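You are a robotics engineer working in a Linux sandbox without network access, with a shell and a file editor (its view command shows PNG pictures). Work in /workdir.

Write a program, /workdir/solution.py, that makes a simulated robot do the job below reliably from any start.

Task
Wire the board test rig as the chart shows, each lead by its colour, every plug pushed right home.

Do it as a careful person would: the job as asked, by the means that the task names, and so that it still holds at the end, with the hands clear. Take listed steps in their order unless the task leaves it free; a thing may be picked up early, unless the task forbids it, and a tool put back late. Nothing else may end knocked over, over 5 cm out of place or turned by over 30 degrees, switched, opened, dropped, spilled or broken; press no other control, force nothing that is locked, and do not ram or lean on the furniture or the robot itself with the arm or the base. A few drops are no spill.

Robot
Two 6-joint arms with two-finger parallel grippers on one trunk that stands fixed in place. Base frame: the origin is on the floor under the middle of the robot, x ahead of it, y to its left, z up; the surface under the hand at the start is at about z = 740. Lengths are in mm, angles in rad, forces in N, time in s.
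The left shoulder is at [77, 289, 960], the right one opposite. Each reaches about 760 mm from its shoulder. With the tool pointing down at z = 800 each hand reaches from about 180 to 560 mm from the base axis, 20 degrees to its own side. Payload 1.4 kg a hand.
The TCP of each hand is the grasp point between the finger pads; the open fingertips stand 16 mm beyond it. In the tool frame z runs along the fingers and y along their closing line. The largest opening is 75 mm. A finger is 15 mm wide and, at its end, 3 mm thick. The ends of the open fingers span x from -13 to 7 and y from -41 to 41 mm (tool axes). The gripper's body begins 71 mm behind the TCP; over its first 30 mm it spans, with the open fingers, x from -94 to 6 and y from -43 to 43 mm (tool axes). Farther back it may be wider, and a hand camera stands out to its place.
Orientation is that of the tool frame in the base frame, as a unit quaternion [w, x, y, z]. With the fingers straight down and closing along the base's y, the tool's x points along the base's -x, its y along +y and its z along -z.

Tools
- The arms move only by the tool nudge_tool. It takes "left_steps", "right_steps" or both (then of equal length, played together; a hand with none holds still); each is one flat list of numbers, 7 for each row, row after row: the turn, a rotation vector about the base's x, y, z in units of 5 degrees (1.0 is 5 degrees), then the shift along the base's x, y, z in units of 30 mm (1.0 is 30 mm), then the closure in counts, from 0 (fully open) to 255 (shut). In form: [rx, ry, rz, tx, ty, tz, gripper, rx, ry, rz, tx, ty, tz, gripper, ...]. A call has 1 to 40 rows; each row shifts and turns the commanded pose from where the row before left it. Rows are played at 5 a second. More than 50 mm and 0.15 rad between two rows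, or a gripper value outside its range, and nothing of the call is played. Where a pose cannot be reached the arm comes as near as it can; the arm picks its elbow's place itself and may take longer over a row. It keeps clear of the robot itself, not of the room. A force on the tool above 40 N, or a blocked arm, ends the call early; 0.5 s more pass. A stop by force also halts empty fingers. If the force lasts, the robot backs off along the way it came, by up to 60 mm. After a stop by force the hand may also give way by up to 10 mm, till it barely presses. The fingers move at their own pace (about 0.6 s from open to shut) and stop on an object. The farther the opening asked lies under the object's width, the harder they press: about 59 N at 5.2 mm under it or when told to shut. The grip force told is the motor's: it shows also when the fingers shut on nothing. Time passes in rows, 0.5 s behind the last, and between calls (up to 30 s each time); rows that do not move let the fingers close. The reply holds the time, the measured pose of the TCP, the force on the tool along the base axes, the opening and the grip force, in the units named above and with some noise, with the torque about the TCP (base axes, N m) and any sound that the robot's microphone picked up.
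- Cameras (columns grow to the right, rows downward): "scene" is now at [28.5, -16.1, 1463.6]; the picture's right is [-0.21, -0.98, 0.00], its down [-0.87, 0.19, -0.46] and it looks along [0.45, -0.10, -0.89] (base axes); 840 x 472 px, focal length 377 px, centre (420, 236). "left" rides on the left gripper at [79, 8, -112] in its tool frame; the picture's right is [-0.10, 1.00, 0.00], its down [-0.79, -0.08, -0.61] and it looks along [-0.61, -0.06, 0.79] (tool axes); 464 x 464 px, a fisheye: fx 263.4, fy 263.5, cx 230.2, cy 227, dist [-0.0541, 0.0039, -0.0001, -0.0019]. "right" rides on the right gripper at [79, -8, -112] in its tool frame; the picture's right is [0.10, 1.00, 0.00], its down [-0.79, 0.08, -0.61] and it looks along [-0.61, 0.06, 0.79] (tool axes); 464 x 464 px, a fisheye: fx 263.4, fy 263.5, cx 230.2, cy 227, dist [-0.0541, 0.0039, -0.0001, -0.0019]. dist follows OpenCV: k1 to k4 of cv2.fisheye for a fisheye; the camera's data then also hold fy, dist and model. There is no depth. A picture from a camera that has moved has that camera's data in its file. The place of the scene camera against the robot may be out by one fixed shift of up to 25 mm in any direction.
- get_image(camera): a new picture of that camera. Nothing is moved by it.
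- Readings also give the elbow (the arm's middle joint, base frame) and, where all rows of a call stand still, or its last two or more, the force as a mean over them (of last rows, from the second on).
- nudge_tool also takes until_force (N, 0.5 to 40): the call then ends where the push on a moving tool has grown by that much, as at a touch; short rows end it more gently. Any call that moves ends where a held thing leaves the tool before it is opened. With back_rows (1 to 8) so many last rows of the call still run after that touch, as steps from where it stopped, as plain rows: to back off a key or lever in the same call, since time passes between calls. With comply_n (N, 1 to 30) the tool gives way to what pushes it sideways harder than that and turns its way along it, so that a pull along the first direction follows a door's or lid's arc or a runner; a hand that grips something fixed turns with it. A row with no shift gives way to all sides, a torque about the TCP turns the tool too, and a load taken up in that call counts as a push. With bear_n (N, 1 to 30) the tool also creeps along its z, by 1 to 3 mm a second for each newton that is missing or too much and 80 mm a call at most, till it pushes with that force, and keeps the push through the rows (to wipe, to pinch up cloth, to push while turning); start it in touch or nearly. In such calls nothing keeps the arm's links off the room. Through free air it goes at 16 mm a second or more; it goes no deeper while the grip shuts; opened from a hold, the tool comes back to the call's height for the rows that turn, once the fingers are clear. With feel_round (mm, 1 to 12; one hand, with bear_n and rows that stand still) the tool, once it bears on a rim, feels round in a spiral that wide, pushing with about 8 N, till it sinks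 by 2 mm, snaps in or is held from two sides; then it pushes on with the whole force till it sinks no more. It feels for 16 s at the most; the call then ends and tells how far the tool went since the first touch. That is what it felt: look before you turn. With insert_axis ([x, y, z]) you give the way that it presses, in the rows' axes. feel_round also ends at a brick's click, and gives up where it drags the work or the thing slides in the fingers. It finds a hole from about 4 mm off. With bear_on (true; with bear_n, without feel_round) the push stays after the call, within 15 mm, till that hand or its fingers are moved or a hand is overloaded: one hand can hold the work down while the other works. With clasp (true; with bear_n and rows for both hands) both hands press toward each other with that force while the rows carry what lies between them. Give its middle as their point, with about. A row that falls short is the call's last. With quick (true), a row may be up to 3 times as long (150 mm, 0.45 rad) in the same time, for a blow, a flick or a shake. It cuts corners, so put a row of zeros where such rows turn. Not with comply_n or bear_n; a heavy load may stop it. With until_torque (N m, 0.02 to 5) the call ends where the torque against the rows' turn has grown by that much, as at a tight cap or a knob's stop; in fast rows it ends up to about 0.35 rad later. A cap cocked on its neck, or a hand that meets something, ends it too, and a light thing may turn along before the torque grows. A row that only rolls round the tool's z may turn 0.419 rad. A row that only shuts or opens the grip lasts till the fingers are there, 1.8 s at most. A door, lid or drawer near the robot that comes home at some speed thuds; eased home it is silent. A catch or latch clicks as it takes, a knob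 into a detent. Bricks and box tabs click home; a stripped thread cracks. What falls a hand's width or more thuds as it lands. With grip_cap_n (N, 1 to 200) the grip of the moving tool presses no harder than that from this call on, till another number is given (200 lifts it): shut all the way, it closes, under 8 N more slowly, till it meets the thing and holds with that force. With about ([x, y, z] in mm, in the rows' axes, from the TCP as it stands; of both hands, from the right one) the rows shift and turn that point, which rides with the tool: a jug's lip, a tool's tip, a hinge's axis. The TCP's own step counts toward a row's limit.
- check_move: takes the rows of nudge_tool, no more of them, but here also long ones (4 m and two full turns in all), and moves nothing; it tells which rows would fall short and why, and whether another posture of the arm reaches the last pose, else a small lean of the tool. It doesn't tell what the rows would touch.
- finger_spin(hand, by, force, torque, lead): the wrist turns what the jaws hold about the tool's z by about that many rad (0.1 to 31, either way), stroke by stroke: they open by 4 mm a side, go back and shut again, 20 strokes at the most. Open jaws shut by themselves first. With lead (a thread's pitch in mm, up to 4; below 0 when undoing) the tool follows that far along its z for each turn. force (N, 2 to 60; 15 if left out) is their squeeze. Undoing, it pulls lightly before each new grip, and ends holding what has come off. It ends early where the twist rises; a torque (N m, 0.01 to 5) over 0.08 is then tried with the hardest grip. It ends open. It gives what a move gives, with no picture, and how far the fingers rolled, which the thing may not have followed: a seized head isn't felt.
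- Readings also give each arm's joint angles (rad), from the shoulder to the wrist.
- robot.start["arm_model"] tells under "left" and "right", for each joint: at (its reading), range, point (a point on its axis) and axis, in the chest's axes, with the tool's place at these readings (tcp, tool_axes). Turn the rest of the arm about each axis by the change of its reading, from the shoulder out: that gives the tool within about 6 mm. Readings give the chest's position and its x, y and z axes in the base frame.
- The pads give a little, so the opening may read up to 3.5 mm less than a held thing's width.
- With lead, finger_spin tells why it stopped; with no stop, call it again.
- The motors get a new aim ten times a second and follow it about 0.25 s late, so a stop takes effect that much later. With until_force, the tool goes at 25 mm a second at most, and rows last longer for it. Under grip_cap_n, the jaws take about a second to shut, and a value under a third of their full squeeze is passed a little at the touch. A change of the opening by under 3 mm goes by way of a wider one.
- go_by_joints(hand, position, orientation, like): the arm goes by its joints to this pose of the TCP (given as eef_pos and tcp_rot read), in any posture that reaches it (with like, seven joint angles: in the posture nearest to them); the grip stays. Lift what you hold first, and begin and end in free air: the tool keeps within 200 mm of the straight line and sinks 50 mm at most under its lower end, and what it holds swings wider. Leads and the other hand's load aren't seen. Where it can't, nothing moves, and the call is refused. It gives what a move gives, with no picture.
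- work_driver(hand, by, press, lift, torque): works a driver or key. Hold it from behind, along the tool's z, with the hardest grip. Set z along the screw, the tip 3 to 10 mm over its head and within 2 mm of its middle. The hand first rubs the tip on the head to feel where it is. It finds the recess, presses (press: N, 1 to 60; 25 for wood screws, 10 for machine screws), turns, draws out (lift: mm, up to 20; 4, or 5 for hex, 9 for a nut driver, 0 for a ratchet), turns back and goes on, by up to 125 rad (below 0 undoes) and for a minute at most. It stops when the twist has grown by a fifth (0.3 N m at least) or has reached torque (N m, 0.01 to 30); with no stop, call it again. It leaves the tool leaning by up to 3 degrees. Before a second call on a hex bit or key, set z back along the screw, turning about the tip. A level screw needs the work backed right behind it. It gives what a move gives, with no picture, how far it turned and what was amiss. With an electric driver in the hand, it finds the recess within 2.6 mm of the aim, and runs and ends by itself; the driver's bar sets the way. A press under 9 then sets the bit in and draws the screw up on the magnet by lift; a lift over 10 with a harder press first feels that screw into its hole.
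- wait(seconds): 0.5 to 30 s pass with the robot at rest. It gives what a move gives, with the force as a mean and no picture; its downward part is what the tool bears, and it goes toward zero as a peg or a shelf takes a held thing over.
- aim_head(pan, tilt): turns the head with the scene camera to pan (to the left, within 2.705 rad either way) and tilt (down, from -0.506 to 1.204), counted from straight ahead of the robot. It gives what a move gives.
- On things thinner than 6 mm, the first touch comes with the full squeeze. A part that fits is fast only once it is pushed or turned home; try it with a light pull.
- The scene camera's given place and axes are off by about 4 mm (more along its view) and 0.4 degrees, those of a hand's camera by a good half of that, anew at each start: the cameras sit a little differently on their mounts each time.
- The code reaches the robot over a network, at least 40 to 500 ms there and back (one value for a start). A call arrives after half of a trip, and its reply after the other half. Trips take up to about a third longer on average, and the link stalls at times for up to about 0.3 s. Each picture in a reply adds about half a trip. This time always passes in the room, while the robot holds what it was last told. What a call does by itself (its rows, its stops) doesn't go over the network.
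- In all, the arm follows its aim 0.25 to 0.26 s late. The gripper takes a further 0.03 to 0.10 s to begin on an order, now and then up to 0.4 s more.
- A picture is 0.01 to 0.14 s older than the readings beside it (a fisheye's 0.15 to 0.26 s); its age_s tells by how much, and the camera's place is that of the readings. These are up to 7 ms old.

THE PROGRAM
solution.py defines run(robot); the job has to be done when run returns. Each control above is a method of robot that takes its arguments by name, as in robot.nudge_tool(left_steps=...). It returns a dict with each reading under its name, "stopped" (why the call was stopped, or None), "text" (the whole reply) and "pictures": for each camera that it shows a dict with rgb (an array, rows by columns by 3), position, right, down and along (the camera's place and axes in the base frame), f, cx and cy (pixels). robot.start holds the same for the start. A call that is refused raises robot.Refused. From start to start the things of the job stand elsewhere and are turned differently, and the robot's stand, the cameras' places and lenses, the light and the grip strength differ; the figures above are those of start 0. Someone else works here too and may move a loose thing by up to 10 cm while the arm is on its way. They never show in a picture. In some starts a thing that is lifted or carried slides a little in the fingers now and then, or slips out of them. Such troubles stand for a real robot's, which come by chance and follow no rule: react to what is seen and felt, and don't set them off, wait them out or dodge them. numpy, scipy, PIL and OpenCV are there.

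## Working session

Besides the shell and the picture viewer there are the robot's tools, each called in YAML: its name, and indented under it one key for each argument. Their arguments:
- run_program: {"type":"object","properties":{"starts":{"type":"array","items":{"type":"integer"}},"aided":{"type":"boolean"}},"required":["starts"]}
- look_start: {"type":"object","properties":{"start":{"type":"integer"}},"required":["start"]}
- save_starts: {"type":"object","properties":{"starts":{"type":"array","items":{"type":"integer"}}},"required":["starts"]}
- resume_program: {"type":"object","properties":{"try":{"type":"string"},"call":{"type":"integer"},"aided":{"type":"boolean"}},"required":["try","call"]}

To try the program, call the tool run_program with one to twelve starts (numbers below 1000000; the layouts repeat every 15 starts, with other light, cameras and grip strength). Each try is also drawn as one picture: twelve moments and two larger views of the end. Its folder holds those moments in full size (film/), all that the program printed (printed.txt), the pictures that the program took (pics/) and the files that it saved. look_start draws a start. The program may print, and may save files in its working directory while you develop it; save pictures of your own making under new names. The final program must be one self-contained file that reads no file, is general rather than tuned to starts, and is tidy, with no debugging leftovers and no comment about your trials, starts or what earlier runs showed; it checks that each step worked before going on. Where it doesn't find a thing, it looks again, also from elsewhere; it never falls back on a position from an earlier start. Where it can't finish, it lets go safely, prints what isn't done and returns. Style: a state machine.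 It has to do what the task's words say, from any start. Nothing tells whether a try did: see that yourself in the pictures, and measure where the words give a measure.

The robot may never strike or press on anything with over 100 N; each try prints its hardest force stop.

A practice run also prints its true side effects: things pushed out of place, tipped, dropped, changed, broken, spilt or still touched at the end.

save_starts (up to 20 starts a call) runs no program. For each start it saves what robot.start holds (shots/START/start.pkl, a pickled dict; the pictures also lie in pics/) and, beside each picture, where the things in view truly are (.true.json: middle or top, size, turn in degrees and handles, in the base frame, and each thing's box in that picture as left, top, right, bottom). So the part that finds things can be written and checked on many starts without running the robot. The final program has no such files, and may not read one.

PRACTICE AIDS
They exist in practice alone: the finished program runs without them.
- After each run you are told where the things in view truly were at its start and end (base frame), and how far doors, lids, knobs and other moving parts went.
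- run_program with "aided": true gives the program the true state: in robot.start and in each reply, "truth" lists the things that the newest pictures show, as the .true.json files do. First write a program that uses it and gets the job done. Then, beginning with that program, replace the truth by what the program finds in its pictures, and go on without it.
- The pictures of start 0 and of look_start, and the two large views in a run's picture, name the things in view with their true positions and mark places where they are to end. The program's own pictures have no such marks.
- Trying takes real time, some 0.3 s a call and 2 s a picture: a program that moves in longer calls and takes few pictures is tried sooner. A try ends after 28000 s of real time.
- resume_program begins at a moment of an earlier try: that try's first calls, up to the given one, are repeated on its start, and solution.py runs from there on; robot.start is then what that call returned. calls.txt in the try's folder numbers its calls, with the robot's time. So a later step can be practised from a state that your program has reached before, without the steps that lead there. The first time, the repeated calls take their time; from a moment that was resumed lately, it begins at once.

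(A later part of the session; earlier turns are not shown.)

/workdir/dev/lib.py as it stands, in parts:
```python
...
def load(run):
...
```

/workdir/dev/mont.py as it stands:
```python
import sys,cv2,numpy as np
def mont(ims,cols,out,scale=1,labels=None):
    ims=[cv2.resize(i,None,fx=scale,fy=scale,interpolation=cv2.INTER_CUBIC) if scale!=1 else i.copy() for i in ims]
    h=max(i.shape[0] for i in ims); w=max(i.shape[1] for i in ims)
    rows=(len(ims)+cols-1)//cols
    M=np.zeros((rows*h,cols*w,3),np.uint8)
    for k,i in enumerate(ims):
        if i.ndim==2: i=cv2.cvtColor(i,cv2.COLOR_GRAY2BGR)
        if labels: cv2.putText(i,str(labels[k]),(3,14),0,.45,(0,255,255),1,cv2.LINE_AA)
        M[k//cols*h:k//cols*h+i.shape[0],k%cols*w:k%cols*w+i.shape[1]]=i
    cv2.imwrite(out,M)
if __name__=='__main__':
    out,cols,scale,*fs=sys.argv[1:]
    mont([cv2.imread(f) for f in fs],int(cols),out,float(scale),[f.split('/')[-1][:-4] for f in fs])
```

```bash
cd /workdir; sed -n 1,290p src/f_job.py
```

```text
# ---------------------------------------------------------------- grasps

WIRING = {
    "red": ("supply 4 V", "meter IN"),
    "yellow": ("tester AUDIO", "speaker IN"),
    "blue": ("programmer PHONE", "tester DATA"),
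    "black": ("meter OUT", "tester POWER"),
}
PITCH = np.radians(36)  # leans the gripper back, so that the fingers clear the panels
PADS = 17.0  # from the front of a plug's body back to where the pads grip it
SIDE_ROOM = 8.0  # between each open finger and the plug
PARKS = {"left": Pose(TOOL_DOWN, [200, 400, 1000]), "right": Pose(TOOL_DOWN, [200, -400, 1000])}
Grasp = namedtuple("Grasp", "pitch twist roll pads", defaults=(PITCH, 0.0, 0.0, PADS))
Plan = namedtuple("Plan", "plug port arm grasp direct")
GRASPS = sorted((Grasp(*np.radians([pitch, twist + reverse, roll])) for pitch in (36, 43, 22, 5)
                 for twist in (0, -12, 12, -24, 24, -36, 36) for reverse in (0, 180) for roll in (0, -12, 12, -24, 24)),
                key=lambda g: abs(g.pitch - PITCH) + np.arcsin(abs(np.sin(g.twist))) + 2 * abs(g.roll) + (g.twist > 2))


def grasp_pose(plug, grasp):
    """The tool's pose for this grasp, with the fingertips just above the plug's underside, and the opening."""
    shape = SHAPES[plug.kind]
    gap = shape.width / abs(np.cos(grasp.twist)) + 2 * SIDE_ROOM + 14 * abs(np.tan(grasp.twist))
    axes = heading(yaw_of(plug.pose), np.arcsin(plug.pose.R[2, 0])) @ heading(grasp.twist, 0, grasp.roll)
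    pads = plug.pose(-grasp.pads * X)
    tool = Pose(axes @ heading(0, grasp.pitch) @ TOOL_DOWN, pads + axes @ [-8, 0, 12])
    lowest = tool(np.vstack(fingertips(gap)))[:, 2].min()
    return tool.shifted((pads[2] - shape.height / 2 + 0.8 - lowest) * Z), gap


def usual_hold(kind, pitch=PITCH):
    """Where a plug lies in the tool's frame once the fingers have lined it up."""
    return grasp_pose(Plug(None, kind, ORIGIN), Grasp(pitch))[0].inv()


def clear_of(tool, gap, taken, margin=3.0):
    """Whether the gripper can come down to this pose without touching the boxes or the plugs in these ports."""
    x, y, z = tool(gripper_skin(gap)).T
    for box in BOXES.values():
        if ((x > -margin) & (x < box.depth + margin) & (abs(y - box.y) < box.width / 2 + margin)
                & (z < box.height + margin)).any():
            return False
    for port in (PORTS[name] for name in taken):
        if ((x > -45) & (abs(y - port.y) < SHAPES[port.kind].width / 2 + 2) & (z < PORT_Z + 8)).any():
            return False
    return True


def port_roll(arm, port, hold):
    """The least roll about the plug's axis with which the arm can put it in; None if it can't."""
    for degrees in (0, -15, 15, -30, 30, -45, 45) if SHAPES[PORTS[port].kind].round else (0,):
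        if arm.reaches(port_pose(port, 0, np.radians(degrees)) @ hold.inv()):
            return np.radians(degrees)
    return None


def comes_down_to(arm, tool):
    return arm.reaches(tool) and arm.reaches(tool.shifted(40 * Z))


def plan_grasp(plug, port, arms, taken, pads):
    """The plainest grasp from which a hand can put the plug into its port, else one to move it with."""
    able = {}
    for direct in (True, False):
        for grasp in GRASPS:
            if direct and (grasp.pitch < PITCH or grasp.twist > 2 or abs(grasp.roll) > 0.3):
                continue
            grasp = grasp._replace(pads=pads)
            tool, gap = grasp_pose(plug, grasp)
            for arm in arms if clear_of(tool, gap, taken) else ():
                if direct and (arm, grasp.pitch) not in able:
                    able[arm, grasp.pitch] = port_roll(arm, port, usual_hold(plug.kind, grasp.pitch)) is not None
                if (not direct or able[arm, grasp.pitch]) and comes_down_to(arm, tool):
                    return Plan(plug, port, arm, grasp, direct)
    return None


def plug_parts(kind, pose):
    shape = SHAPES[kind]
    return [pose(part) for part in (shape.body, shape.relief, shape.stub)]


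def in_row(first, last, count):
    """Steps for Arm.press that lead evenly from one advance and force to another."""
    return list(np.linspace(first, last, count + 1)[1:])


def best_aim(misses):
    """Where, sideways and up, the hole most likely is for a pin that has met the panel at these places."""
    places = np.mgrid[-4:4.1:0.5, -5:5.1:0.5].reshape(2, -1).T
    chance = np.exp(-0.5 * np.sum((places / [1.0, 1.5]) ** 2, 1))
    for miss in misses:
        chance *= 1 - 0.9 * np.exp(-(np.linalg.norm(places - miss, axis=1) / 1.5) ** 4)
    return places[chance.argmax()]


# ---------------------------------------------------------------- the job

HOVER = 7.0  # between the pin and the panel while it is aimed
TOUCH_FORCE, PUSH_FORCES = 7.5, (13.0, 17.0, 22.0)
HOME = 2.0  # a plug that has snapped in stands off the panel by less than this
ROUNDS_A_LEAD, MISSES_A_GRASP, REGRIPS_A_PORT = 14, 8, 3
PAD_PLACES = (PADS, PADS, PADS + 5, PADS - 5)  # tried in turn where a grasp fails


class Job:
    """The state machine.  Each state is a method that checks its own result and returns the next state."""

    def __init__(self, robot):
        self.robot = robot
        self.arms = [Arm(robot, hand) for hand in HANDS]
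        self.rig = None
        self.wiring = dict(WIRING)
        self.taken = {}  # port: colour of the plug in it
        self.home = set()  # the taken ports whose plug is right home
        self.inspected = set()
        self.rounds, self.regrips, self.failed_grasps = Counter(), Counter(), Counter()
        self.colour = self.plan = None
        self.hold = None  # the held plug's pose in the tool's frame
        self.roll, self.hover, self.misses, self.drift = 0.0, None, [], np.zeros(2)

    def run(self):
        state, troubles = self.find_rig, 0
        while state:
            dbg("state", state.__name__, job=self)
            try:
                state = state()
            except (self.robot.Refused, np.linalg.LinAlgError) as trouble:
                troubles += 1
                print(f"Trouble in {state.__name__}: {trouble}")
                state = None if troubles > 6 else self.lay_down if self.hold else self.next_lead
        missing = [f"{colour} lead in {port}" for colour, ports in self.wiring.items()
                   for port in ports if port not in self.home]
        print("Not done: " + ", ".join(missing) if missing else "All leads are plugged in and home.")

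    # -- helpers

    @property
    def arm(self):
        return self.plan.arm

    @property
    def shape(self):
        return SHAPES[self.plan.plug.kind]

    @property
    def held(self):
        """The held plug's pose in the rig's frame."""
        return self.arm.pose @ self.hold

    @property
    def tip(self):
        """The tip of the held plug's pin, from the middle of its port."""
        return self.held(self.shape.pin * X) - port_pose(self.plan.port).p

    def open_ports(self, colour):
        return [port for port in self.wiring[colour] if port not in self.taken]

    def plugged_parts(self, but=None):
        return [part for port in self.taken if port != but for part in plug_parts(PORTS[port].kind, port_pose(port))]

    def nearer_first(self, point):
        return self.arms if self.rig(point)[1] > 0 else self.arms[::-1]

    def look(self, arm=None):
        parts = self.plugged_parts()
        if self.hold:
            parts += plug_parts(self.plan.plug.kind, self.held)
        return (arm or self.arm).look(parts)

    def rise(self, arm):
        if self.rig and arm.pose.p[2] < 100:
            arm.go(arm.pose.shifted([-8, 0, 120 - arm.pose.p[2]]), stride=20)

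    def park(self, but=None):
        for arm in self.arms:
            if arm is not but and np.linalg.norm(arm.read.p - PARKS[arm.hand].p) > 30:
                self.rise(arm)
                arm.set_gap(FULL_OPENING)
                arm.move([PARKS[arm.hand]], stride=40)

    def head_view(self):
        view = View(self.robot.get_image(camera="scene")["pictures"]["scene"])
        return view, locate_rig(view)

    def view_from_above(self, arm, place, yaw=0.0):
        """Bring the open hand to where its camera overlooks this place on the bench."""
        for back, pitch, share in ((45, 22, 1), (45, 22, 0.5), (20, 30, 0), (70, 30, 0), (110, 36, 0), (0, 15, 0)):
            axes = heading(share * np.clip(yaw, -0.6, 0.6), np.radians(pitch))
            pose = Pose(axes @ TOOL_DOWN, np.r_[place[:2] - back * unit(axes[:2, 0]), 120])
            if arm.reaches(pose):
                self.park(but=arm)
                self.rise(arm)
                arm.set_gap(FULL_OPENING)
                return not arm.go(pose, stride=40)
        return False

    def lying_plugs(self, view, near=None):
        view.hidden = view.hidden | view.cover(self.plugged_parts(), 2)
        ports = self.open_ports(self.colour)
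        kinds = sorted({PORTS[port].kind for port in ports})
        plugs = find_plugs(view, self.colour, kinds, near, 180)[:len(ports)]
        dbg("plugs", self.colour, *[f"[{p.kind} {p.pose.p[:2].round()} {np.degrees(yaw_of(p.pose)):.0f} {p.score:.2f}]" for p in plugs], view=view, draw=[((SHAPES[p.kind].body,), p.pose) for p in plugs])
        return plugs

    def choose(self, plugs):
        """Match the plugs with the open ports, left with left, and plan for the first that can be grasped."""
        ports = self.open_ports(self.colour)
        if len(plugs) == 2:
            way = plugs[0].pose.R[:, 1] + plugs[1].pose.R[:, 1]
            plugs = sorted(plugs, key=lambda plug: -middle(plug) @ way)
        kinds, wanted = [plug.kind for plug in plugs], [PORTS[port].kind for port in ports]
        if kinds == wanted[::-1] != wanted or len(plugs) == 1 and kinds[0] != wanted[0]:
            ports = ports[::-1]
        plans = []
        for plug, port in sorted(zip(plugs, ports), key=lambda pair: self.failed_grasps[pair[1]] // 2):
            arms = self.nearer_first((middle(plug) + 2 * port_pose(port).p) / 3)
            pads = PAD_PLACES[self.failed_grasps[port] % len(PAD_PLACES)]
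            plans.append(plan_grasp(plug._replace(kind=PORTS[port].kind), port, arms, self.taken, pads))
            if plans[-1] and plans[-1].direct:
                return plans[-1]
        return next(filter(None, plans), None)

    def grips(self, kind):
        return -3.2 < self.arm.gap - SHAPES[kind].width < 0.3

    def fit_hold(self, view, spreads):
        """Fit the plug in the fingers anew, and search wider if it seems to have slid.  Gives the share that fits."""
        arm, kind, pose = self.arm, self.plan.plug.kind, view.pose
        view.pose, view.hidden = arm.mount, view.rim
        if self.colour == "black":
            view.hidden = view.rim | view.cover(fingertips(arm.gap), 1)
        fit = fit_plug(view, self.colour, kind, self.hold, variances(*spreads))
        wide = variances(0.01, 0.15, 0.02, 3, 0.4, 3)
        starts = [self.hold @ Pose(turn(pitch * Y), up * Z) for pitch in (0, -0.2, 0.2) for up in (0, -3, 3)]
        slid = max((fit_plug(view, self.colour, kind, self.hold, wide, start) for start in starts), key=lambda f: f.share)
        dbg("hold", ORIGIN.step_to(self.hold.inv() @ fit.pose) * [57, 57, 57, 1, 1, 1], fit.share, "wide", (ORIGIN.step_to(self.hold.inv() @ slid.pose) * [57, 57, 57, 1, 1, 1])[[1, 3, 5]], slid.share, view=view, draw=((self.shape.body, self.shape.relief), slid.pose if slid.share > max(0.5, fit.share + 0.15) else fit.pose))
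        if slid.share > max(0.5, fit.share + 0.15):
            fit = slid
        if fit.share > 0.4:
            self.hold = fit.pose
        view.pose = pose
        return fit.share

    def let_go(self):
        """Open the fingers a little and lift them off the plug."""
        arm = self.arm
        self.hold = None
        arm.grip(self.shape.width + 2 * SIDE_ROOM)
        arm.go(arm.pose.shifted([-3, 0, 20]), arm.pose.shifted([-10, 0, 50]), stride=10)

    def give_up_grasp(self):
        self.failed_grasps[self.plan.port] += 1
        self.let_go()
        return self.next_lead

    def judge_seat(self, arm, port, snapped):
        """Look at a port from just above it, and note whether it has its plug and whether that is home."""
        view = self.look(arm)
        self.home.discard(port)
        if view.registered and port_is_empty(view, port):
            del self.taken[port]
            return None
        view.hidden = view.hidden | view.cover(self.plugged_parts(but=port), 1)
        out = standing_out(view, port, self.taken[port]) if view.registered else None
        if snapped and (out is None or out < HOME) or out is not None and out < 0 and self.regrips[port]:
            self.home.add(port)
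        return out

    # -- states

    def find_rig(self):
        self.park()
        pan, tilt = self.robot.start["head pan, tilt"]
        for aside, up in ((0, 0), (0.4, 0.1), (-0.4, 0.1), (0.9, 0.1), (-0.9, 0.1), (0, 0.3)):
            if aside or up:
                self.robot.aim_head(pan=pan + aside, tilt=tilt - up)
            self.rig = self.head_view()[1]
            if self.rig:
                for arm in self.arms:
                    arm.rig = self.rig
                return self.next_lead
        return self.finish

    def next_lead(self):
        for colour in self.wiring:
            if self.open_ports(colour) and self.rounds[colour] < ROUNDS_A_LEAD:
                self.colour = colour
```

```bash
cd /workdir; sed -n 290,560p src/f_job.py
```

```text
                self.colour = colour
                self.rounds[colour] += 1
                self.inspected.clear()
                return self.survey
        return self.inspect

    def survey(self):
        """Find the lead from the head, with the arms out of the way."""
        self.park()
        view, found = self.head_view()
        self.plan = self.choose(self.lying_plugs(view)) if found else None
        return self.calibrate if self.plan else self.scan

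    def scan(self):
        """Look for the lead with the hands, all round its port."""
        y = PORTS[self.open_ports(self.colour)[0]].y
        for place in np.array([(-60, y, 0), (-170, y, 0), (-90, y - 160, 0), (-90, y + 160, 0)], float):
            arm = next((arm for arm in self.nearer_first(place) if self.view_from_above(arm, place)), None)
            self.plan = self.choose(self.lying_plugs(self.look(arm))) if arm else None
            if self.plan:
                return self.calibrate
        return self.next_lead

    def calibrate(self):
        """Before a hand's first grasp, find its camera's place on it."""
        arm, y = self.arm, middle(self.plan.plug)[1]
        for place in ((-130, y), (-150, y - 30), (-110, y + 30), (-150, y + 50)):
            if not arm.calibrated and self.view_from_above(arm, np.array(place)):
                arm.calibrate()
        return self.sight

    def sight(self):
        """Find the plug again from the hand; it may have been moved meanwhile."""
        for _ in range(3):
            arm, before = self.arm, self.plan.plug
            self.view_from_above(arm, middle(before), yaw_of(before.pose))
            view = self.look()
            plan = self.choose(self.lying_plugs(view, middle(before))) if view.registered else None
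            if plan is None:
                return self.scan_again()
            self.plan = plan
            if plan.arm is not arm and not plan.arm.calibrated:
                return self.calibrate
            if plan.arm is arm and np.linalg.norm(middle(plan.plug) - middle(before)) < 70:
                self.plan = plan._replace(plug=track_plug(view, plan.plug) or plan.plug)
                return self.straddle
        return self.next_lead

    def scan_again(self):
        self.rounds[self.colour] += 1
        return self.scan if self.rounds[self.colour] % 4 == 0 and self.rounds[self.colour] < ROUNDS_A_LEAD else self.next_lead

    def straddle(self):
        """Lower the open fingers to either side of the plug, following it in the pictures."""
        arm, plug, grasp = self.arm, self.plan.plug, self.plan.grasp
        dbg("plan", arm.hand, self.plan.port, np.degrees(grasp[:3]), grasp.pads, self.plan.direct)
        tool, gap = grasp_pose(plug, grasp)
        arm.set_gap(gap)
        arm.go(tool.shifted([-6, 0, 85]), tool.shifted(24 * Z), stride=20)
        narrow = self.failed_grasps[self.plan.port] > 0
        for _ in range(4):
            plug = track_plug(self.look(), plug)
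            if plug is None:
                return self.give_up_grasp()
            tool = grasp_pose(plug, grasp)[0]
            arm.creep(tool.shifted(16 * Z))
            self.look()
            if narrow:  # slide down the plug's sides, to keep off a lead that runs beside it
                arm.creep(tool.shifted((self.shape.height - 4.5) * Z))
                arm.grip(gap - 2 * SIDE_ROOM + 2.5)
                self.look()
            arm.creep(tool)
            plug = track_plug(self.look(), plug)
            if plug is None:
                return self.give_up_grasp()
            along, aside, up = (arm.pose.p - grasp_pose(plug, grasp)[0].p) @ heading(yaw_of(plug.pose))
            dbg("down", along, aside, up, narrow)
            self.plan = self.plan._replace(plug=plug)
            if abs(along) < 3 and abs(aside) < 4 and up < 2.2:
                break
            narrow = up >= 2.2 and not narrow
            arm.set_gap(gap)
            arm.go(arm.pose.shifted(20 * Z), stride=10)
        else:
            return self.give_up_grasp()
        return self.grip

    def grip(self):
        """Shut the fingers; the opening tells which plug they hold."""
        arm, plug = self.arm, self.plan.plug
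        lying = arm.pose.inv() @ plug.pose
        arm.grip(0)
        dbg("gap", arm.gap)
        ports = [port for port in (self.plan.port, *self.open_ports(self.colour)) if self.grips(PORTS[port].kind)]
        if not ports:
            return self.give_up_grasp()
        self.plan = self.plan._replace(port=ports[0], plug=plug._replace(kind=PORTS[ports[0]].kind))
        along, across, pads = unit(lying.R[:, 0] * [1, 0, 1]), Y * np.sign(lying.R[1, 1]), self.plan.grasp.pads
        self.hold = Pose(np.stack([along, across, np.cross(along, across)], 1), lying(-pads * X) * [1, 0, 1] + pads * along)
        self.fit_hold(self.look(), (0.01, 0.02, 0.03, 1.5, 0.5, 0.5))
        arm.go(arm.pose.shifted(15 * Z), stride=8)
        if not self.grips(self.plan.plug.kind):
            return self.give_up_grasp()
        self.fit_hold(self.look(), (0.01, 0.02, 0.01, 0.5, 0.3, 0.5))
        return self.carry if self.plan.direct else self.lay_down

    def carry(self):
        """Take the plug, over those that are in already, to just before its port."""
        arm, port, start = self.arm, self.plan.port, self.held
        self.roll = port_roll(arm, port, self.hold)
        if self.roll is None:
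            return self.lay_down
        before = port_pose(port, -self.shape.pin - 2 * HOVER, self.roll)
        raised = Pose(start.R, [min(start.p[0], -self.shape.pin - 25), start.p[1], 56])
        arm.go(*(pose @ self.hold.inv() for pose in (raised, before.shifted([-10, 0, 26]), before)), stride=14)
        self.misses, self.drift = [], np.zeros(2)
        return self.aim

    def aim(self):
        """Line the pin up with the hole."""
        arm, port, pin = self.arm, self.plan.port, self.shape.pin
        if not self.grips(self.plan.plug.kind):
            return self.give_up_grasp()
        self.fit_hold(self.look(), (0.01, 0.02, 0.01, 0.5, 0.3, 0.5))
        entered = port_pose(port, 4 - pin, self.roll) @ self.hold.inv()
        if len(self.misses) >= MISSES_A_GRASP or not (clear_of(entered, arm.gap, (), 0) and arm.reaches(entered)):
            return self.lay_down
        goal = port_pose(port, -pin - HOVER, self.roll).shifted(np.r_[0, best_aim(self.misses) - self.drift])
        for gain in (1, 0.8, 0.7, 0.7, 0.7):
            arm.creep(goal @ self.hold.inv(), gain)
            seen = self.look().registered
            off = self.held(pin * X) - goal(pin * X)
            if not self.grips(self.plan.plug.kind):
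                return self.give_up_grasp()
            if seen and np.abs(off[1:]).max() < 0.8 and abs(off[0]) < 2.5:
                break
        dbg("off", off, gain)
        self.hover = arm.aim = arm.aim.shifted(self.rig.R @ (off * [0, -0.6, -0.6]))
        return self.touch

    def touch(self):
        """Go forward and press lightly; the pin enters the hole or meets the panel beside it."""
        arm, way = self.arm, 1.5 - self.tip[0]
        arm.snapped = False
        steps = in_row((0, 0), (way, 0), 10) + in_row((way, 0), (way + 1.5, 3.5), 7)
        arm.press(self.hold(self.shape.pin * X), steps + in_row(steps[-1], (way + 1.5, TOUCH_FORCE), 6))
        self.look()
        tip = self.tip
        dbg("tip", tip, "aim", best_aim(self.misses))
        if not self.grips(self.plan.plug.kind):
            return self.give_up_grasp()
        if arm.snapped or tip[0] > 2 or tip[0] > 0.5 and np.linalg.norm(tip[1:]) < 1.3:
            return self.push
        return self.back_off

    def back_off(self):
        """After a miss, draw back, and allow for how the arm strayed on its way in."""
        tip = self.tip
        self.drift += 0.6 * np.clip(tip[1:] - best_aim(self.misses), -3, 3)
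        self.misses.append(tip[1:])
        self.arm.move([self.arm.aim, self.hover], stride=12)
        return self.aim

    def push(self):
        """Push harder and harder until the plug snaps in."""
        arm, tip, before = self.arm, self.hold(self.shape.pin * X), TOUCH_FORCE
        for force in PUSH_FORCES:
            if arm.snapped:
                break
            depth, way = self.tip[0], 0.7 * max(-self.held.p[0], 0)
            arm.aim = Pose(arm.aim.R, arm.read(tip) - arm.aim.R @ tip)
            arm.press(tip, in_row((0, before), (way, force), 7) + [(way, force)] * 2)
            before = force
            self.look()
            dbg("pushed", force, self.tip, arm.snapped)
            if not arm.snapped and self.plan.port not in self.taken and self.tip[0] < min(depth + 0.5, 2.5):
                return self.back_off
        return self.release

    def release(self):
        """Let go of the plug in its port and see how it sits."""
        arm, port = self.arm, self.plan.port
        out = -self.held.p[0]
        arm.move([arm.read], stride=20)
        self.taken[port] = self.colour
        self.let_go()
        seen = self.judge_seat(arm, port, arm.snapped)
        return self.after_seat(arm, port, out if seen is None else seen)

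    def after_seat(self, arm, port, out):
        if port in self.home or port not in self.taken or self.regrips[port] >= REGRIPS_A_PORT:
            return self.next_lead
        self.regrips[port] += 1
        self.colour, kind = self.taken[port], PORTS[port].kind
        plug = Plug(self.colour, kind, port_pose(port, -np.clip(out, 0, SHAPES[kind].pin)))
        self.plan = Plan(plug, port, arm, Grasp(roll=port_roll(arm, port, usual_hold(kind)) or 0.0, pads=PADS + 3), True)
        return self.regrip

    def regrip(self):
        """Take a plug that stands in its port farther back, to push it right home."""
        arm, plug = self.arm, self.plan.plug
        tool, gap = grasp_pose(plug, self.plan.grasp)
        arm.set_gap(gap)
        arm.go(tool.shifted([-6, 0, 24]), stride=12)
        for shift in ([-4, 0, 16], [-1, 0, 0], [0, 0, 0]):
            self.look()
            arm.creep(tool.shifted(shift))
        self.look()
        self.hold = arm.pose.inv() @ plug.pose
        arm.grip(0)
        arm.snapped = False
        dbg("regrip gap", arm.gap)
        return self.push if self.grips(plug.kind) else self.release

    def lay_down(self):
        """Put the plug on the bench, turned towards its port, where a hand can take it for plugging."""
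        arm, plug, port, start = self.arm, self.plan.plug, self.plan.port, self.held
        pluggers = [other for other in self.arms if port_roll(other, port, usual_hold(plug.kind)) is not None]
        y, turned = PORTS[port].y, yaw_of(start)
        spots = [(x, y + aside, yaw) for x in (-80, -120, -170) for aside in (0, -30, 30, -70, 70, -130, 130)
                 for yaw in np.radians(np.arange(-120, 121, 30)) if abs(wrap(yaw - turned)) < 2.2]
        spots.sort(key=lambda spot: np.hypot(spot[0] + 80, spot[1] - y) + 100 * abs(spot[2]))
        goal = Pose(start.R, [min(start.p[0], -50), start.p[1], self.shape.height / 2])
        for lying in (self.shape.lying(*spot) for spot in spots):
            tool, next_tool = lying @ self.hold.inv(), grasp_pose(plug._replace(pose=lying), Grasp())[0]
            if (clear_of(tool, 2 * SIDE_ROOM + self.shape.width, self.taken) and comes_down_to(arm, tool)
                    and any(comes_down_to(other, next_tool) for other in pluggers)):
                goal = lying
                break
        dbg("lay", goal.p, np.degrees(yaw_of(goal)))
        raised = Pose(start.R, [min(start.p[0], -self.shape.pin - 25), start.p[1], 56])
        arm.go(*(pose @ self.hold.inv() for pose in (raised, goal.shifted(50 * Z), goal.shifted(16 * Z))), stride=14)
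        self.look()
        arm.creep(goal.shifted(Z) @ self.hold.inv())
        self.let_go()
        return self.next_lead

    def inspect(self):
        """At the end, look at each plug once more."""
        for port in sorted(set(self.taken) - self.inspected, key=lambda port: -PORTS[port].y):
            self.inspected.add(port)
            hold = usual_hold(PORTS[port].kind)
            for arm in self.nearer_first(port_pose(port).p):
                roll = port_roll(arm, port, hold)
                if roll is not None:
                    self.park(but=arm)
                    above = (port_pose(port, 0, roll) @ hold.inv()).shifted([-15, 0, 55])
                    arm.set_gap(FULL_OPENING / 2)
                    arm.go(above.shifted([-10, 0, 25]), above, stride=35)
                    out = self.judge_seat(arm, port, port in self.home)
                    if port not in self.home:
                        return self.after_seat(arm, port, out or 0.0)
                    break
        return self.finish

    def finish(self):
        self.park()
        return None


def run(robot):
    Job(robot).run()
```

```bash
cd /workdir; cat dev/harness.py dev/sum.py dev/lib.py dev/sheet.py; ls runs; ls runs/015*|head -30
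```

```text
# ================================================================ development harness
import time, pickle as _pk, os as _os, sys as _sys, traceback as _tb
np.set_printoptions(precision=2, suppress=True, linewidth=220)
class Rec:
    """Counts and records the calls."""
    def __init__(s, robot, n=0):
        s._r=robot; s.start=robot.start; s.Refused=robot.Refused; s.n=n; s.t=0; s.calls=[]; s.truth=None
    def __getattr__(s,name):
        if name.startswith('_'): raise AttributeError(name)
        def call(**kw):
            r=getattr(s._r,name)(**kw); s.n+=1; s.t=r.get('time_s',s.t); s.truth=r.get('truth',s.truth)
            s.calls.append((s.n,name,kw,{k:v for k,v in r.items() if k not in('pictures','text')}))
            ex=[l for l in r.get('text','').split('\n') if l and not l.startswith(('left','right','chest','head','time','stop','pic','truth','hardest'))]
            if ex and name!='get_image': dbg('TEXT',str(ex)[:200])
            return r
        return call
_VIEWS={}; _REC=None; _LOG=None; _SUM=[]
_vinit=View.__init__
def _vi(self,p):
    _vinit(self,p); self.n=_REC.n if _REC else 0
View.__init__=_vi
def _keep(v,**more):
    d=_VIEWS.setdefault(v.n,dict(n=v.n,rgb=v.rgb.astype('u1'),told=(v.told.R,v.told.p),lens=(v.focal,v.centre,v.fisheye),R=v.pose.R,p=v.pose.p,draw=[],tag='',truth=_REC.truth,reg=True))
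    d.update(more); return d
_look=Arm.look
def _logged_look(self,*a,**k):
    g=self.pose; v=_look(self,*a,**k); t=self.pose
    _keep(v,hand=self.hand,tool=(t.R,t.p),gap=self.gap,reg=v.registered,share=v.share,like=v.likeness,read=(self.read.R,self.read.p),cmd=(self.command.R,self.command.p),aim=(self.aim.R,self.aim.p),joints=self.joints,hiding=a[0] if a else [])
    if not v.registered: dbg('UNREGISTERED',v.share,v.likeness)
    elif np.abs(g.p-t.p).max()>4: dbg('jump',t.p-g.p)
    return v
Arm.look=_logged_look
def ypr(R):
    e=Rotation.from_matrix(R@TOOL_DOWN).as_euler('ZYX',degrees=True); return e*[1,-1,1]
def _enc(o):
    if isinstance(o,Rec): return ('__rec',)
    if isinstance(o,Arm): return ('__arm',o.hand)
    if isinstance(o,View): return None
    if isinstance(o,(Pose,Chain)): return ('__obj',type(o).__name__,_enc(o.__dict__))
    if isinstance(o,tuple) and hasattr(o,'_fields'): return ('__nt',type(o).__name__,[_enc(x) for x in o])
    if isinstance(o,Counter): return o.copy()
    if isinstance(o,set): return set(o)
    if isinstance(o,np.ndarray): return o.copy()
    if isinstance(o,dict): return {k:_enc(v) for k,v in o.items()}
    if isinstance(o,list): return [_enc(v) for v in o]
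    return o
def _dec(o,arms):
    if isinstance(o,tuple) and o and isinstance(o[0],str):
        if o[0]=='__rec': return _REC
        if o[0]=='__arm': return arms[o[1]]
        if o[0]=='__obj': c=globals()[o[1]]; x=c.__new__(c); x.__dict__=_dec(o[2],arms); return x
        if o[0]=='__nt': return globals()[o[1]](*[_dec(x,arms) for x in o[2]])
    if isinstance(o,Counter): return o
    if isinstance(o,dict): return {k:_dec(v,arms) for k,v in o.items()}
    if isinstance(o,list): return [_dec(v,arms) for v in o]
    return o
_CKS={}
def dbg(*a,view=None,draw=None,job=None):
    if _LOG is None: return
    s=' '.join(f'{x:.2f}' if isinstance(x,(float,np.floating)) else str(x) for x in a).replace('np.float64','').replace('array','')
    _LOG.write(f'{_REC.n:4d} {_REC.t:5.0f} {s}\n'); _LOG.flush()
    if view is not None:
        d=_keep(view); d['tag']+=str(a[0])[:6]+' '
        for parts,pose in ([draw] if isinstance(draw,tuple) else draw or []):
            d['draw'].append(view.project(pose(outline(view,parts,pose)[0])))
    if job is not None:
        _CKS.setdefault(_REC.n,(a[1],_enc(job.__dict__),{m.hand:_enc(m.__dict__) for m in job.arms}))
def _save():
    _pk.dump(dict(views=list(_VIEWS.values()),calls=_REC.calls,start={k:v for k,v in _REC.start.items() if k!='pictures'}),open('log.pkl','wb'))
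    _pk.dump(_CKS,open('cks.pkl','wb'))
_run=run
def run(robot):
    global _REC,_LOG
    _LOG=open('dbg.txt','w'); t0=time.process_time()
    try:
        if 'CK' in globals():
            n,(state,jd,ad)=_pk.loads(CK); _REC=Rec(robot,n)
            arms={h:Arm.__new__(Arm) for h in HANDS}
            for h in HANDS: arms[h].__dict__=_dec(ad[h],arms)
            job=Job.__new__(Job); job.__dict__=_dec(jd,arms)
            Job.find_rig=lambda self: getattr(self,state)
            if 'experiment' in globals(): experiment(job)
            else: job.run()
        else:
            _REC=Rec(robot); _run(_REC)
    except Exception:
        dbg('CRASH',_tb.format_exc()); print(_tb.format_exc()[-400:])
    finally: dbg('cpu',time.process_time()-t0); _save()
import sys,glob,re
# one compact line a run: the path through the states with the remarkable events
for d in sorted(sum((glob.glob(f'/workdir/runs/{a}*') for a in sys.argv[1:]),[]),key=lambda d:(d.split('/')[-1][:3],int(d.split('start')[-1]))):
    try: L=open(d+'/dbg.txt').read().split('\n')
    except FileNotFoundError: continue
    out=[]; downs=0; lean=[]; other=set()
    for l in L:
        w=l.split()
        if len(w)<3 or not w[0].isdigit(): continue
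        n,t,k=w[:3]
        if k=='plan':
            g=re.search(r'\[(.*)\]',l).group(1).split(); g=[round(float(x)) for x in g]
            out.append(f"| {n} {w[3][0].upper()}:{w[5] if w[5]!='4' else '4V'}{'' if g==[36,0,0] else g}{'' if w[-1]=='True' else ' INDIRECT'}".replace(', ',',')); downs=0
        elif k=='down':
            downs+=1
            if downs>1: out.append('d')
        elif k=='gap' and not any(-3.2<float(w[3])-x<.3 for x in (11,12,14,18)): out.append('GAP'+w[3])
        elif k=='state' and w[3] in('back_off',): out.append('m')
        elif k=='state' and w[3] in('lay_down','regrip','scan'): out.append(w[3].upper()+'@'+n)
        elif k=='TEXT':
            if 'snap' in l: out.append('*')
            elif 'thud' in l: out.append('thud@'+n)
            if 'leant' in l: lean.append((n,re.search(r'the (.*?) leant.*?(\d+) N',l).groups()))
            elif 'snap' not in l and 'thud' not in l and 'hardest' not in l: other.add(l[l.find('['):][:60])
        elif k=='UNREGISTERED': out.append('U')
        elif k=='STOPPED' and 'blocked' not in l: out.append(('FORCE@' if 'force' in l else 'STOP'+l[l.find('):')+2:][:20]+'@')+n)
        elif k=='CRASH': out.append('CRASH@'+n)
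        elif k=='hold':
            m=re.search(r'\] ([\d.]+) wide \[(.*)\] ([\d.]+)',l)
            if m and float(m[3])>max(.5,float(m[1])+.15): out.append('slid@'+n)
        elif k=='ring' and float(w[-1])<.28: out.append('EMPTY@'+n)
        elif k=='calibrate' and float(w[-1])<.72: out.append('cal?')
        elif k=='cpu': out.append(f'|| {n} calls {t}s')
    s=' '.join(out); s=s if len(s)<520 else s[:400]+' ... '+s[-110:]
    print(d.split('/')[-1].replace('_start',':'),s,f'LEAN x{len(lean)} first {lean[0]}' if lean else '',*list(other)[:2])
import glob,pickle,sys,time
src=''.join(open(f).read() for f in sorted(glob.glob('/workdir/src/*.py')))
def dbg(*a,**k):
    if VERBOSE: print(*a)
VERBOSE=False
exec(compile(src,'built','exec'),globals())
from mont import mont
np.set_printoptions(precision=2, suppress=True, linewidth=200)
def quat2R(q): return Rotation.from_quat([q[1],q[2],q[3],q[0]]).as_matrix()
def bgr(a,g=1): return (255*(np.clip(a,0,255)/255)**g).astype('u1')[...,::-1].copy()
def gparts(g):
    g=g/2
    parts=[np.array([(10,g+3,14),(10,g,14),(-5,g,17),(-50,g,-50),(10,g+22,-55),(10,g+22,-64),(10,g,-64),(-40,g+22,-70)])*[1,s,1] for s in (1,-1)]
    parts+=[np.array([(10,s*37,z) for s in (1,-1) for z in (-61,-90)]+[(10,0,-61)]),np.array([(10,s*20,z) for s in (1,-1) for z in (-80,-135)])]
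    return parts
def load(run):
    L=pickle.load(open(f'/workdir/runs/{run}/log.pkl','rb')); out={}
    for d in L['views']:
        f,c,k=d['lens']; R,p=d['told']
        v=View(dict(rgb=d['rgb'],f=f[0],fy=f[1],cx=c[0],cy=c[1],dist=k,model='fisheye' if k is not None else None,right=R[:,0],down=R[:,1],along=R[:,2],position=p))
        v.pose=Pose(d['R'],d['p']); v.d=d; v.n=d['n']; v.registered=d['reg']
        if 'tool' in d:
            v.tool=Pose(*d['tool']); v.mount=v.tool.inv()@v.pose
            rows,columns=np.indices(v.hidden.shape); v.rim=np.hypot(columns-c[0],rows-c[1])>248; v.gripper=v.cover(gripper_parts(d['gap']),3,v.mount); v.hidden=v.rim|v.gripper
        out[v.n]=v
    return out,L
KINDS={'red':['barrel'],'black':['barrel'],'blue':['usb-a','usb-c'],'yellow':['jack']}
def crop(v,c,half=40,S=4,parts=(),g=.7,flip=True):
    c=np.round(c).astype(int); M=np.array([[S,0,S*(half-c[0])],[0,S,S*(half-c[1])]],float)
    im=cv2.warpAffine(bgr(v.rgb,g),M,(2*half*S,2*half*S),flags=cv2.INTER_CUBIC)
    for ps,pose,col in parts:
        pts,_=outline(v,ps,pose)
        for p in v.project(pose(pts))@M[:,:2].T+M[:,2]: cv2.circle(im,(int(p[0]*16),int(p[1]*16)),10,col,-1,cv2.LINE_AA,4)
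    return im[::-1,::-1].copy() if flip else im
def yawof(R): return np.degrees(np.arctan2(R[1,0],R[0,0]))
def ypr(R): return Rotation.from_matrix(R@TOOL_DOWN).as_euler('ZYX',degrees=True)*[1,-1,1]
from lib import *
run=sys.argv[1]; mode=sys.argv[2]; V,L=load(run); ns=[]
for a in sys.argv[3:]:
    if '-' in a: lo,hi=map(int,a.split('-')); ns+=[n for n in V if lo<=n<=hi]
    elif a.isdigit(): ns.append(int(a))
    else: ns+=[n for n in V if a in V[n].d['tag']]
ims=[]
for n in ns or list(V):
    v=V[n]; D=[d for d in v.d.get('draw',[]) if len(d)]; hand=v.fisheye is not None
    if mode=='z': c=D[-1].mean(0) if D else np.array([232,215]); half,S=40,3
    else: c=v.size/2 if hand else v.project(np.array([-60.,0,0])); half,S=(232,1) if hand else (155,1.5)
    M=np.array([[S,0,S*(half-c[0])],[0,S,S*(half-c[1])]],float)
    im=cv2.warpAffine(bgr(v.rgb,.7),M,(int(2*half*S),)*2,flags=cv2.INTER_CUBIC)
    for d in D:
        for p in (d@M[:,:2].T+M[:,2])[::1 if mode=='z' else 2]: cv2.circle(im,(int(p[0]*16),int(p[1]*16)),6,(255,255,255),-1,cv2.LINE_AA,4)
    ims.append(im[::-1,::-1].copy() if hand else im)
mont(ims,4 if mode=='f' else 8,'/workdir/v/a.png',1,[f"{n} {V[n].d['tag']}" for n in ns or list(V)])
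002_start1
003_start0
004_start1
004_start10
004_start11
004_start12
004_start2
004_start3
004_start4
004_start5
004_start6
004_start7
004_start8
004_start9
005_start0
005_start15
006_start0
007_start0
008_start0
009_start0
010_start0
011_start0
012_start0
013_start0
014_start0
015_start0
015_start1
015_start2
015_start3
015_start4
015_start7
016_start7
017_start7
runs/015_start0:
calls.txt
cks.pkl
dbg.txt
film
film.png
log.pkl
pics
printed.txt
solution.py

runs/015_start1:
calls.txt
cks.pkl
dbg.txt
film
film.png
log.pkl
pics
printed.txt
solution.py

runs/015_start2:
calls.txt
cks.pkl
dbg.txt
film
film.png
log.pkl
pics
```

```bash
cd /workdir; python3 dev/sum.py 015; cat runs/015_start0/printed.txt | tail -5; sed -n 1,75p runs/015_start0/dbg.txt | cut -c1-170
```

```text
015:0 | 8 L:4V * | 39 L:IN * | 70 R:AUDIO * | 99 R:IN * | 128 L:PHONE * | 159 R:DATA m * | 200 L:OUT * | 231 L:POWER d slid@250 slid@252 * || 285 calls 389s 
015:1 | 8 L:4V * | 37 L:IN * | 72 R:AUDIO * | 101 R:IN slid@109 * | 132 R:PHONE * | 161 R:DATA * | 190 L:OUT * | 219 R:POWER slid@231 * || 270 calls 448s LEAN x33 first ('1', ('left forearm', '35'))
015:2 | 8 L:4V * | 37 L:IN * | 68 R:AUDIO * | 97 R:IN * | 126 R:PHONE * SCAN@153 | 157 R:DATA * SCAN@184 | 188 L:OUT * | 217 R:POWER slid@229 FORCE@242 m slid@245 FORCE@258 EMPTY@263 SCAN@266 | 272 R:POWER[22,144,-24] INDIRECT U SCAN@278 | 284 R:POWER[22,144,-24] INDIRECT U U FORCE@289 U U SCAN@298 SCAN@306 SCAN@312 SCAN@320 SCAN@328 SCAN@336 REGRIP@353 REGRIP@372 REGRIP@391 || 418 calls 588s LEAN x20 first ('1', ('left forearm', '17'))
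015:3 | 8 L:4V * | 39 L:IN d * | 77 R:AUDIO * | 106 R:IN * | 135 R:PHONE * | 164 R:DATA * | 193 L:OUT * SCAN@222 | 226 R:POWER slid@238 EMPTY@254 SCAN@257 | 261 R:POWER slid@273 * || 308 calls 527s 
015:4 FORCE@1 | 8 L:4V * | 37 L:IN FORCE@42 * | 74 R:AUDIO slid@82 * | 115 R:PHONE * | 146 R:DATA * | 175 L:OUT slid@185 * EMPTY@205 | 212 L:OUT slid@220 slid@222 EMPTY@246 SCAN@249 SCAN@261 SCAN@273 SCAN@285 SCAN@297 SCAN@309 SCAN@321 SCAN@333 FORCE@338 SCAN@345 SCAN@355 SCAN@367 SCAN@379 || 403 calls 571s LEAN x38 first ('1', ('left forearm', '15'))
015:7 | 8 L:4V m m thud@71 EMPTY@73 SCAN@75 FORCE@85 SCAN@87 | 91 L:4V U d FORCE@109 d FORCE@115 U d SCAN@126 | 130 L:4V U FORCE@142 d FORCE@150 U U d FORCE@157 d SCAN@165 | 169 L:4V U U U FORCE@181 d FORCE@187 U FORCE@192 U d d SCAN@204 | 208 L:4V FORCE@213 FORCE@222 d FORCE@228 d FORCE@237 d SCAN@243 FORCE@246 | 247 L:4V FORCE@252 U FORCE@261 d FORCE@267 d FORCE@276 d SCAN@282 | 286 L:4V FORCE@291 FOR ...  L:AUDIO * | 682 L:PHONE * | 711 L:DATA * | 746 L:OUT slid@756 * | 773 L:POWER * REGRIP@805 || 832 calls 1212s LEAN x224 first ('92', ('left forearm', '45'))
All leads are plugged in and home.
   0     0 state find_rig
   3     5 state next_lead
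   3     5 state survey
   4     5 plugs red [barrel [-87. 200.] 25 0.75] [barrel [-64. 149.] 25 0.74]
   4     5 state calibrate
   6     8 calibrate left [ 0.75  1.06 -1.01] 0.96
   6     8 state sight
   8     9 jump [-5.34 12.76 -4.07]
   8     9 plugs red [barrel [-89. 199.] 25 0.85] [barrel [-65. 149.] 25 0.85]
   8     9 track [-87.62 199.29   6.03] [24.4  -0.28 -0.01] share 0.98
   8     9 state straddle
   8     9 plan left supply 4 V [36.  0.  0.] 17.00 True
  10    12 track [-87.28 199.57   5.16] [24.62  2.02 -0.03] share 1.00
  14    18 track [-87.39 199.47   5.64] [25.31  1.58 -0.03] share 0.93
  14    18 down 1.62 -0.08 0.77 False
  14    18 state grip
  15    19 gap 10.40
  16    19 hold [0.   0.31 0.91 0.52 0.06 0.17] 0.82 wide [ 0.77 -0.41  0.44] 0.80
  18    21 hold [ 0.02  0.04 -0.2  -0.04  0.01 -0.06] 0.79 wide [ 0.86 -0.64  0.1 ] 0.84
  18    21 state carry
  19    24 state aim
  20    24 hold [ 0.01  0.38 -0.08  0.   -0.06  0.02] 0.73 wide [ 0.88 -0.48  0.02] 0.75
  26    33 off [ 0.63  0.62 -0.22] 0.70
  26    33 state touch
  28    38 tip [5.48 0.12 0.26] aim [0. 0.]
  28    38 state push
  29    41 TEXT ['heard: snap']
  29    41 STOPPED left stopped in row 9 (left hand): the arm was blocked; the commanded pose is now the measured one
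  30    41 pushed 13.00 [11.48  0.04  0.23] True
  30    41 state release
  34    45 ring supply 4 V 1.00
  34    45 seat supply 4 V [ 0.89 -0.09  0.01] share 0.96
  34    45 state next_lead
  34    45 state survey
  37    49 plugs red [barrel [-57. 136.] -33 0.72]
  37    49 state calibrate
  37    49 state sight
  39    52 plugs red [barrel [-57. 136.] -34 0.85]
  39    52 track [-56.54 135.39   5.97] [-33.04  -0.99   0.01] share 0.95
  39    52 state straddle
  39    52 plan left meter IN [36.  0.  0.] 17.00 True
  41    54 track [-56.38 135.53   5.9 ] [-33.15  -0.92   0.01] share 0.82
  45    60 track [-56.27 135.46   5.88] [-33.55  -0.23   0.02] share 0.87
  45    60 down -0.10 0.85 0.62 False
  45    60 state grip
  46    61 gap 10.40
  47    61 hold [ 0.01  0.06 -1.76  1.37 -0.48  0.44] 0.84 wide [-1.12  0.26  1.06] 0.86
  49    63 hold [ 0.01  0.26  0.06  0.04 -0.02  0.1 ] 0.78 wide [ 0.68 -0.13  0.07] 0.78
  49    63 state carry
  50    66 state aim
  51    66 hold [-0.01 -1.03  0.37 -0.19 -0.09 -0.37] 0.62 wide [-2.99 -0.19 -0.11] 0.76
  55    72 off [-0.4   0.56 -0.56] 0.80
  55    72 state touch
  57    77 tip [ 6.3  -0.71 -0.3 ] aim [0. 0.]
  57    77 state push
  58    80 TEXT ['heard: snap']
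  59    80 pushed 13.00 [12.13 -0.79 -0.46] True
  59    80 state release
  63    84 ring meter IN 1.08
  63    84 seat meter IN [ 0.38 -0.33  0.02] share 0.98
  63    84 state next_lead
  63    84 state survey
  66    88 plugs yellow [jack [ -25. -264.] -4 0.62] [jack [ -27. -320.] -4 0.61]
  66    88 state calibrate
  68    91 calibrate right [-1.15  1.99  3.16] 0.95
  68    91 state sight
  70    92 jump [-4.    5.52 -0.12]
  70    92 plugs yellow [jack [ -25. -263.] -4 0.86] [jack [ -28. -319.] -4 0.86]
  70    92 track [ -25.17 -262.81    5.45] [-2.99  0.09  0.  ] share 0.96
  70    92 state straddle
  70    92 plan right tester AUDIO [36.  0.  0.] 17.00 True
  72    95 track [ -25.15 -262.72    5.25] [-2.73 -1.85 -0.02] share 1.00
  76   101 track [ -25.02 -261.99    5.64] [-2.16 -1.48 -0.04] share 0.96
  76   101 down 1.14 -0.09 0.12 False
  76   101 state grip
```

View /workdir/runs/015_start4/film.png

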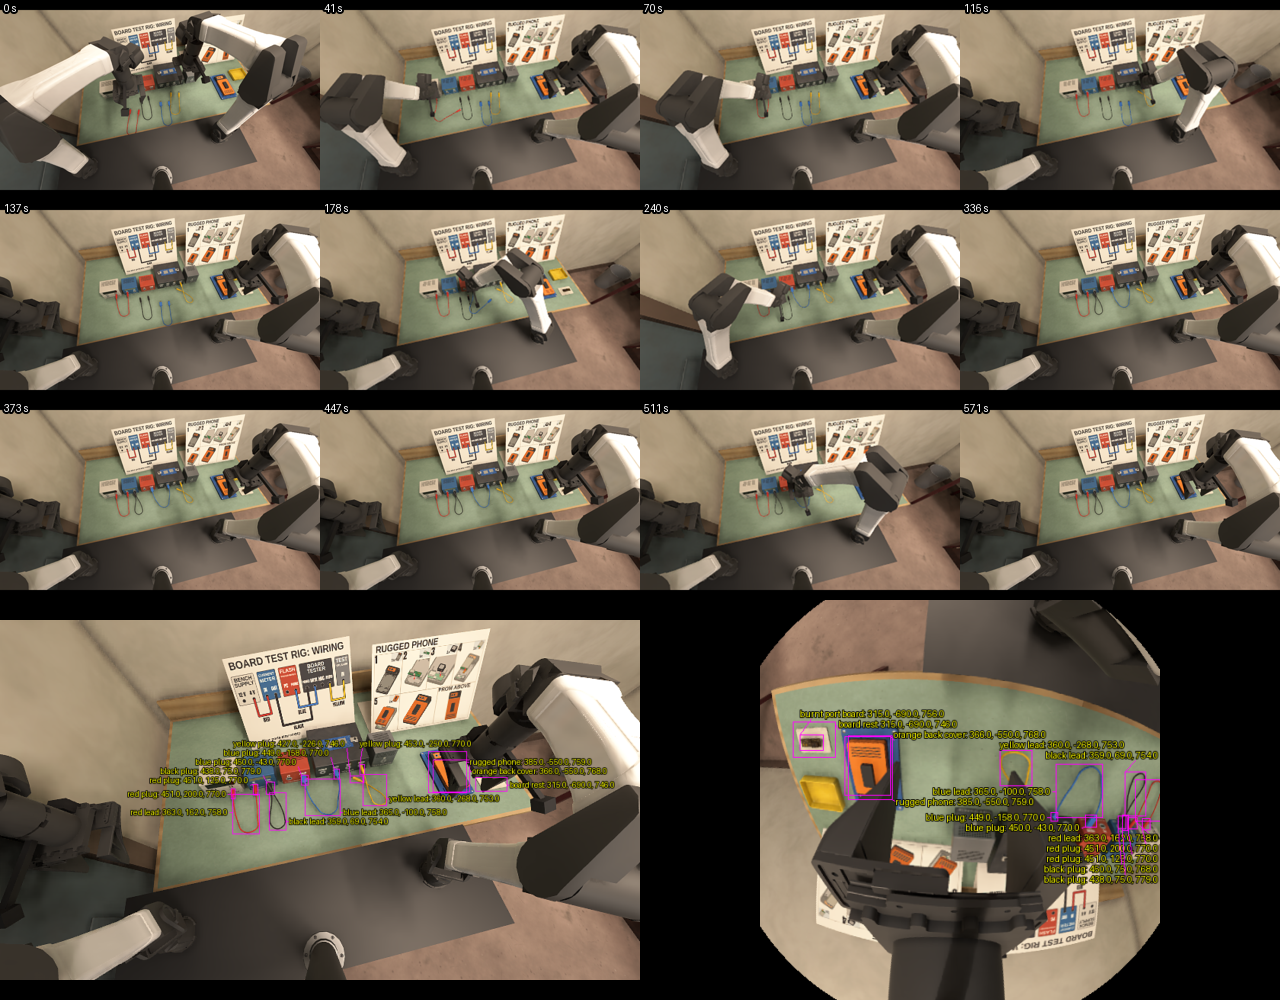

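```bash
cd /workdir; ls shots | head -30 | tr '\n' ' '; ls shots/0 shots/0/pics; python3 - <<'E'
import json,glob
d=json.load(open(glob.glob('shots/0/pics/*scene*.true.json')[0]))
t=d if isinstance(d,list) else d.get('things',d)
for x in t: print(str(x)[:230])
E
```

```text
0 1 10 11 12 13 14 2 3 4 5 6 7 8 9 shots/0:
pics
start.pkl

shots/0/pics:
000_left.json
000_left.png
000_left.true.json
000_right.json
000_right.png
000_right.true.json
000_scene.json
000_scene.png
000_scene.true.json
{'name': 'red lead', 'centre': [344.0, 137.0, 743.0], 'corners': [[309.0, 96.0, 742.0], [417.0, 140.0, 746.0], [394.0, 191.0, 746.0], [292.0, 133.0, 742.0]], 'top_z': 746.0, 'box': [280, 247, 334, 306]}
{'name': 'red plug', 'centre': [414.0, 200.0, 746.0], 'size': [12.0, 12.0, 48.0], 'yaw': -66.0, 'tilt': 90, 'foot_top_z': [740.0, 752.0], 'box': [269, 246, 282, 264]}
{'name': 'red plug', 'centre': [437.0, 149.0, 746.0], 'size': [12.0, 12.0, 48.0], 'yaw': -66.0, 'tilt': 90, 'foot_top_z': [740.0, 752.0], 'box': [293, 231, 306, 248]}
{'name': 'black lead', 'centre': [245.0, 6.0, 742.0], 'corners': [[299.0, -43.0, 747.0], [317.0, 9.0, 746.0], [203.0, 40.0, 741.0], [193.0, 6.0, 740.0]], 'top_z': 747.0, 'box': [364, 279, 404, 346]}
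{'name': 'black plug', 'centre': [338.0, 2.0, 746.0], 'size': [12.0, 12.0, 48.0], 'yaw': -109.0, 'tilt': 90, 'foot_top_z': [740.0, 752.0], 'box': [373, 258, 381, 280]}
{'name': 'black plug', 'centre': [319.0, -51.0, 746.0], 'size': [12.0, 12.0, 48.0], 'yaw': -110.0, 'tilt': 89, 'foot_top_z': [740.0, 753.0], 'box': [401, 261, 409, 282]}
{'name': 'blue lead', 'centre': [365.0, -48.0, 743.0], 'corners': [[308.0, -59.0, 742.0], [440.0, -71.0, 744.0], [427.0, -17.0, 744.0], [302.0, -42.0, 742.0]], 'top_z': 744.0, 'box': [379, 219, 412, 283]}
{'name': 'blue plug', 'centre': [448.0, -12.0, 744.0], 'size': [18.0, 9.0, 47.0], 'yaw': -77.0, 'tilt': 90, 'foot_top_z': [740.0, 749.0], 'box': [369, 212, 381, 231]}
{'name': 'blue plug', 'centre': [460.0, -67.0, 744.0], 'size': [14.0, 9.0, 44.0], 'yaw': -77.0, 'tilt': 90, 'foot_top_z': [740.0, 749.0], 'box': [393, 204, 405, 221]}
{'name': 'yellow lead', 'centre': [384.0, -278.0, 743.0], 'corners': [[449.0, -310.0, 745.0], [452.0, -254.0, 745.0], [338.0, -254.0, 742.0], [339.0, -300.0, 742.0]], 'top_z': 746.0, 'box': [486, 196, 521, 247]}
{'name': 'yellow plug', 'centre': [476.0, -255.0, 745.0], 'size': [11.0, 11.0, 52.0], 'yaw': -93.0, 'tilt': 90, 'foot_top_z': [740.0, 751.0]}
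{'name': 'yellow plug', 'centre': [473.0, -311.0, 745.0], 'size': [11.0, 11.0, 52.0], 'yaw': -93.0, 'tilt': 90, 'foot_top_z': [740.0, 751.0], 'box': [501, 177, 509, 197]}
{'name': 'orange back cover', 'centre': [416.0, -500.0, 768.0], 'size': [76.0, 122.0, 22.0], 'yaw': -90.0, 'tilt': 0, 'foot_top_z': [757.0, 780.0], 'box': [569, 162, 625, 215]}
```

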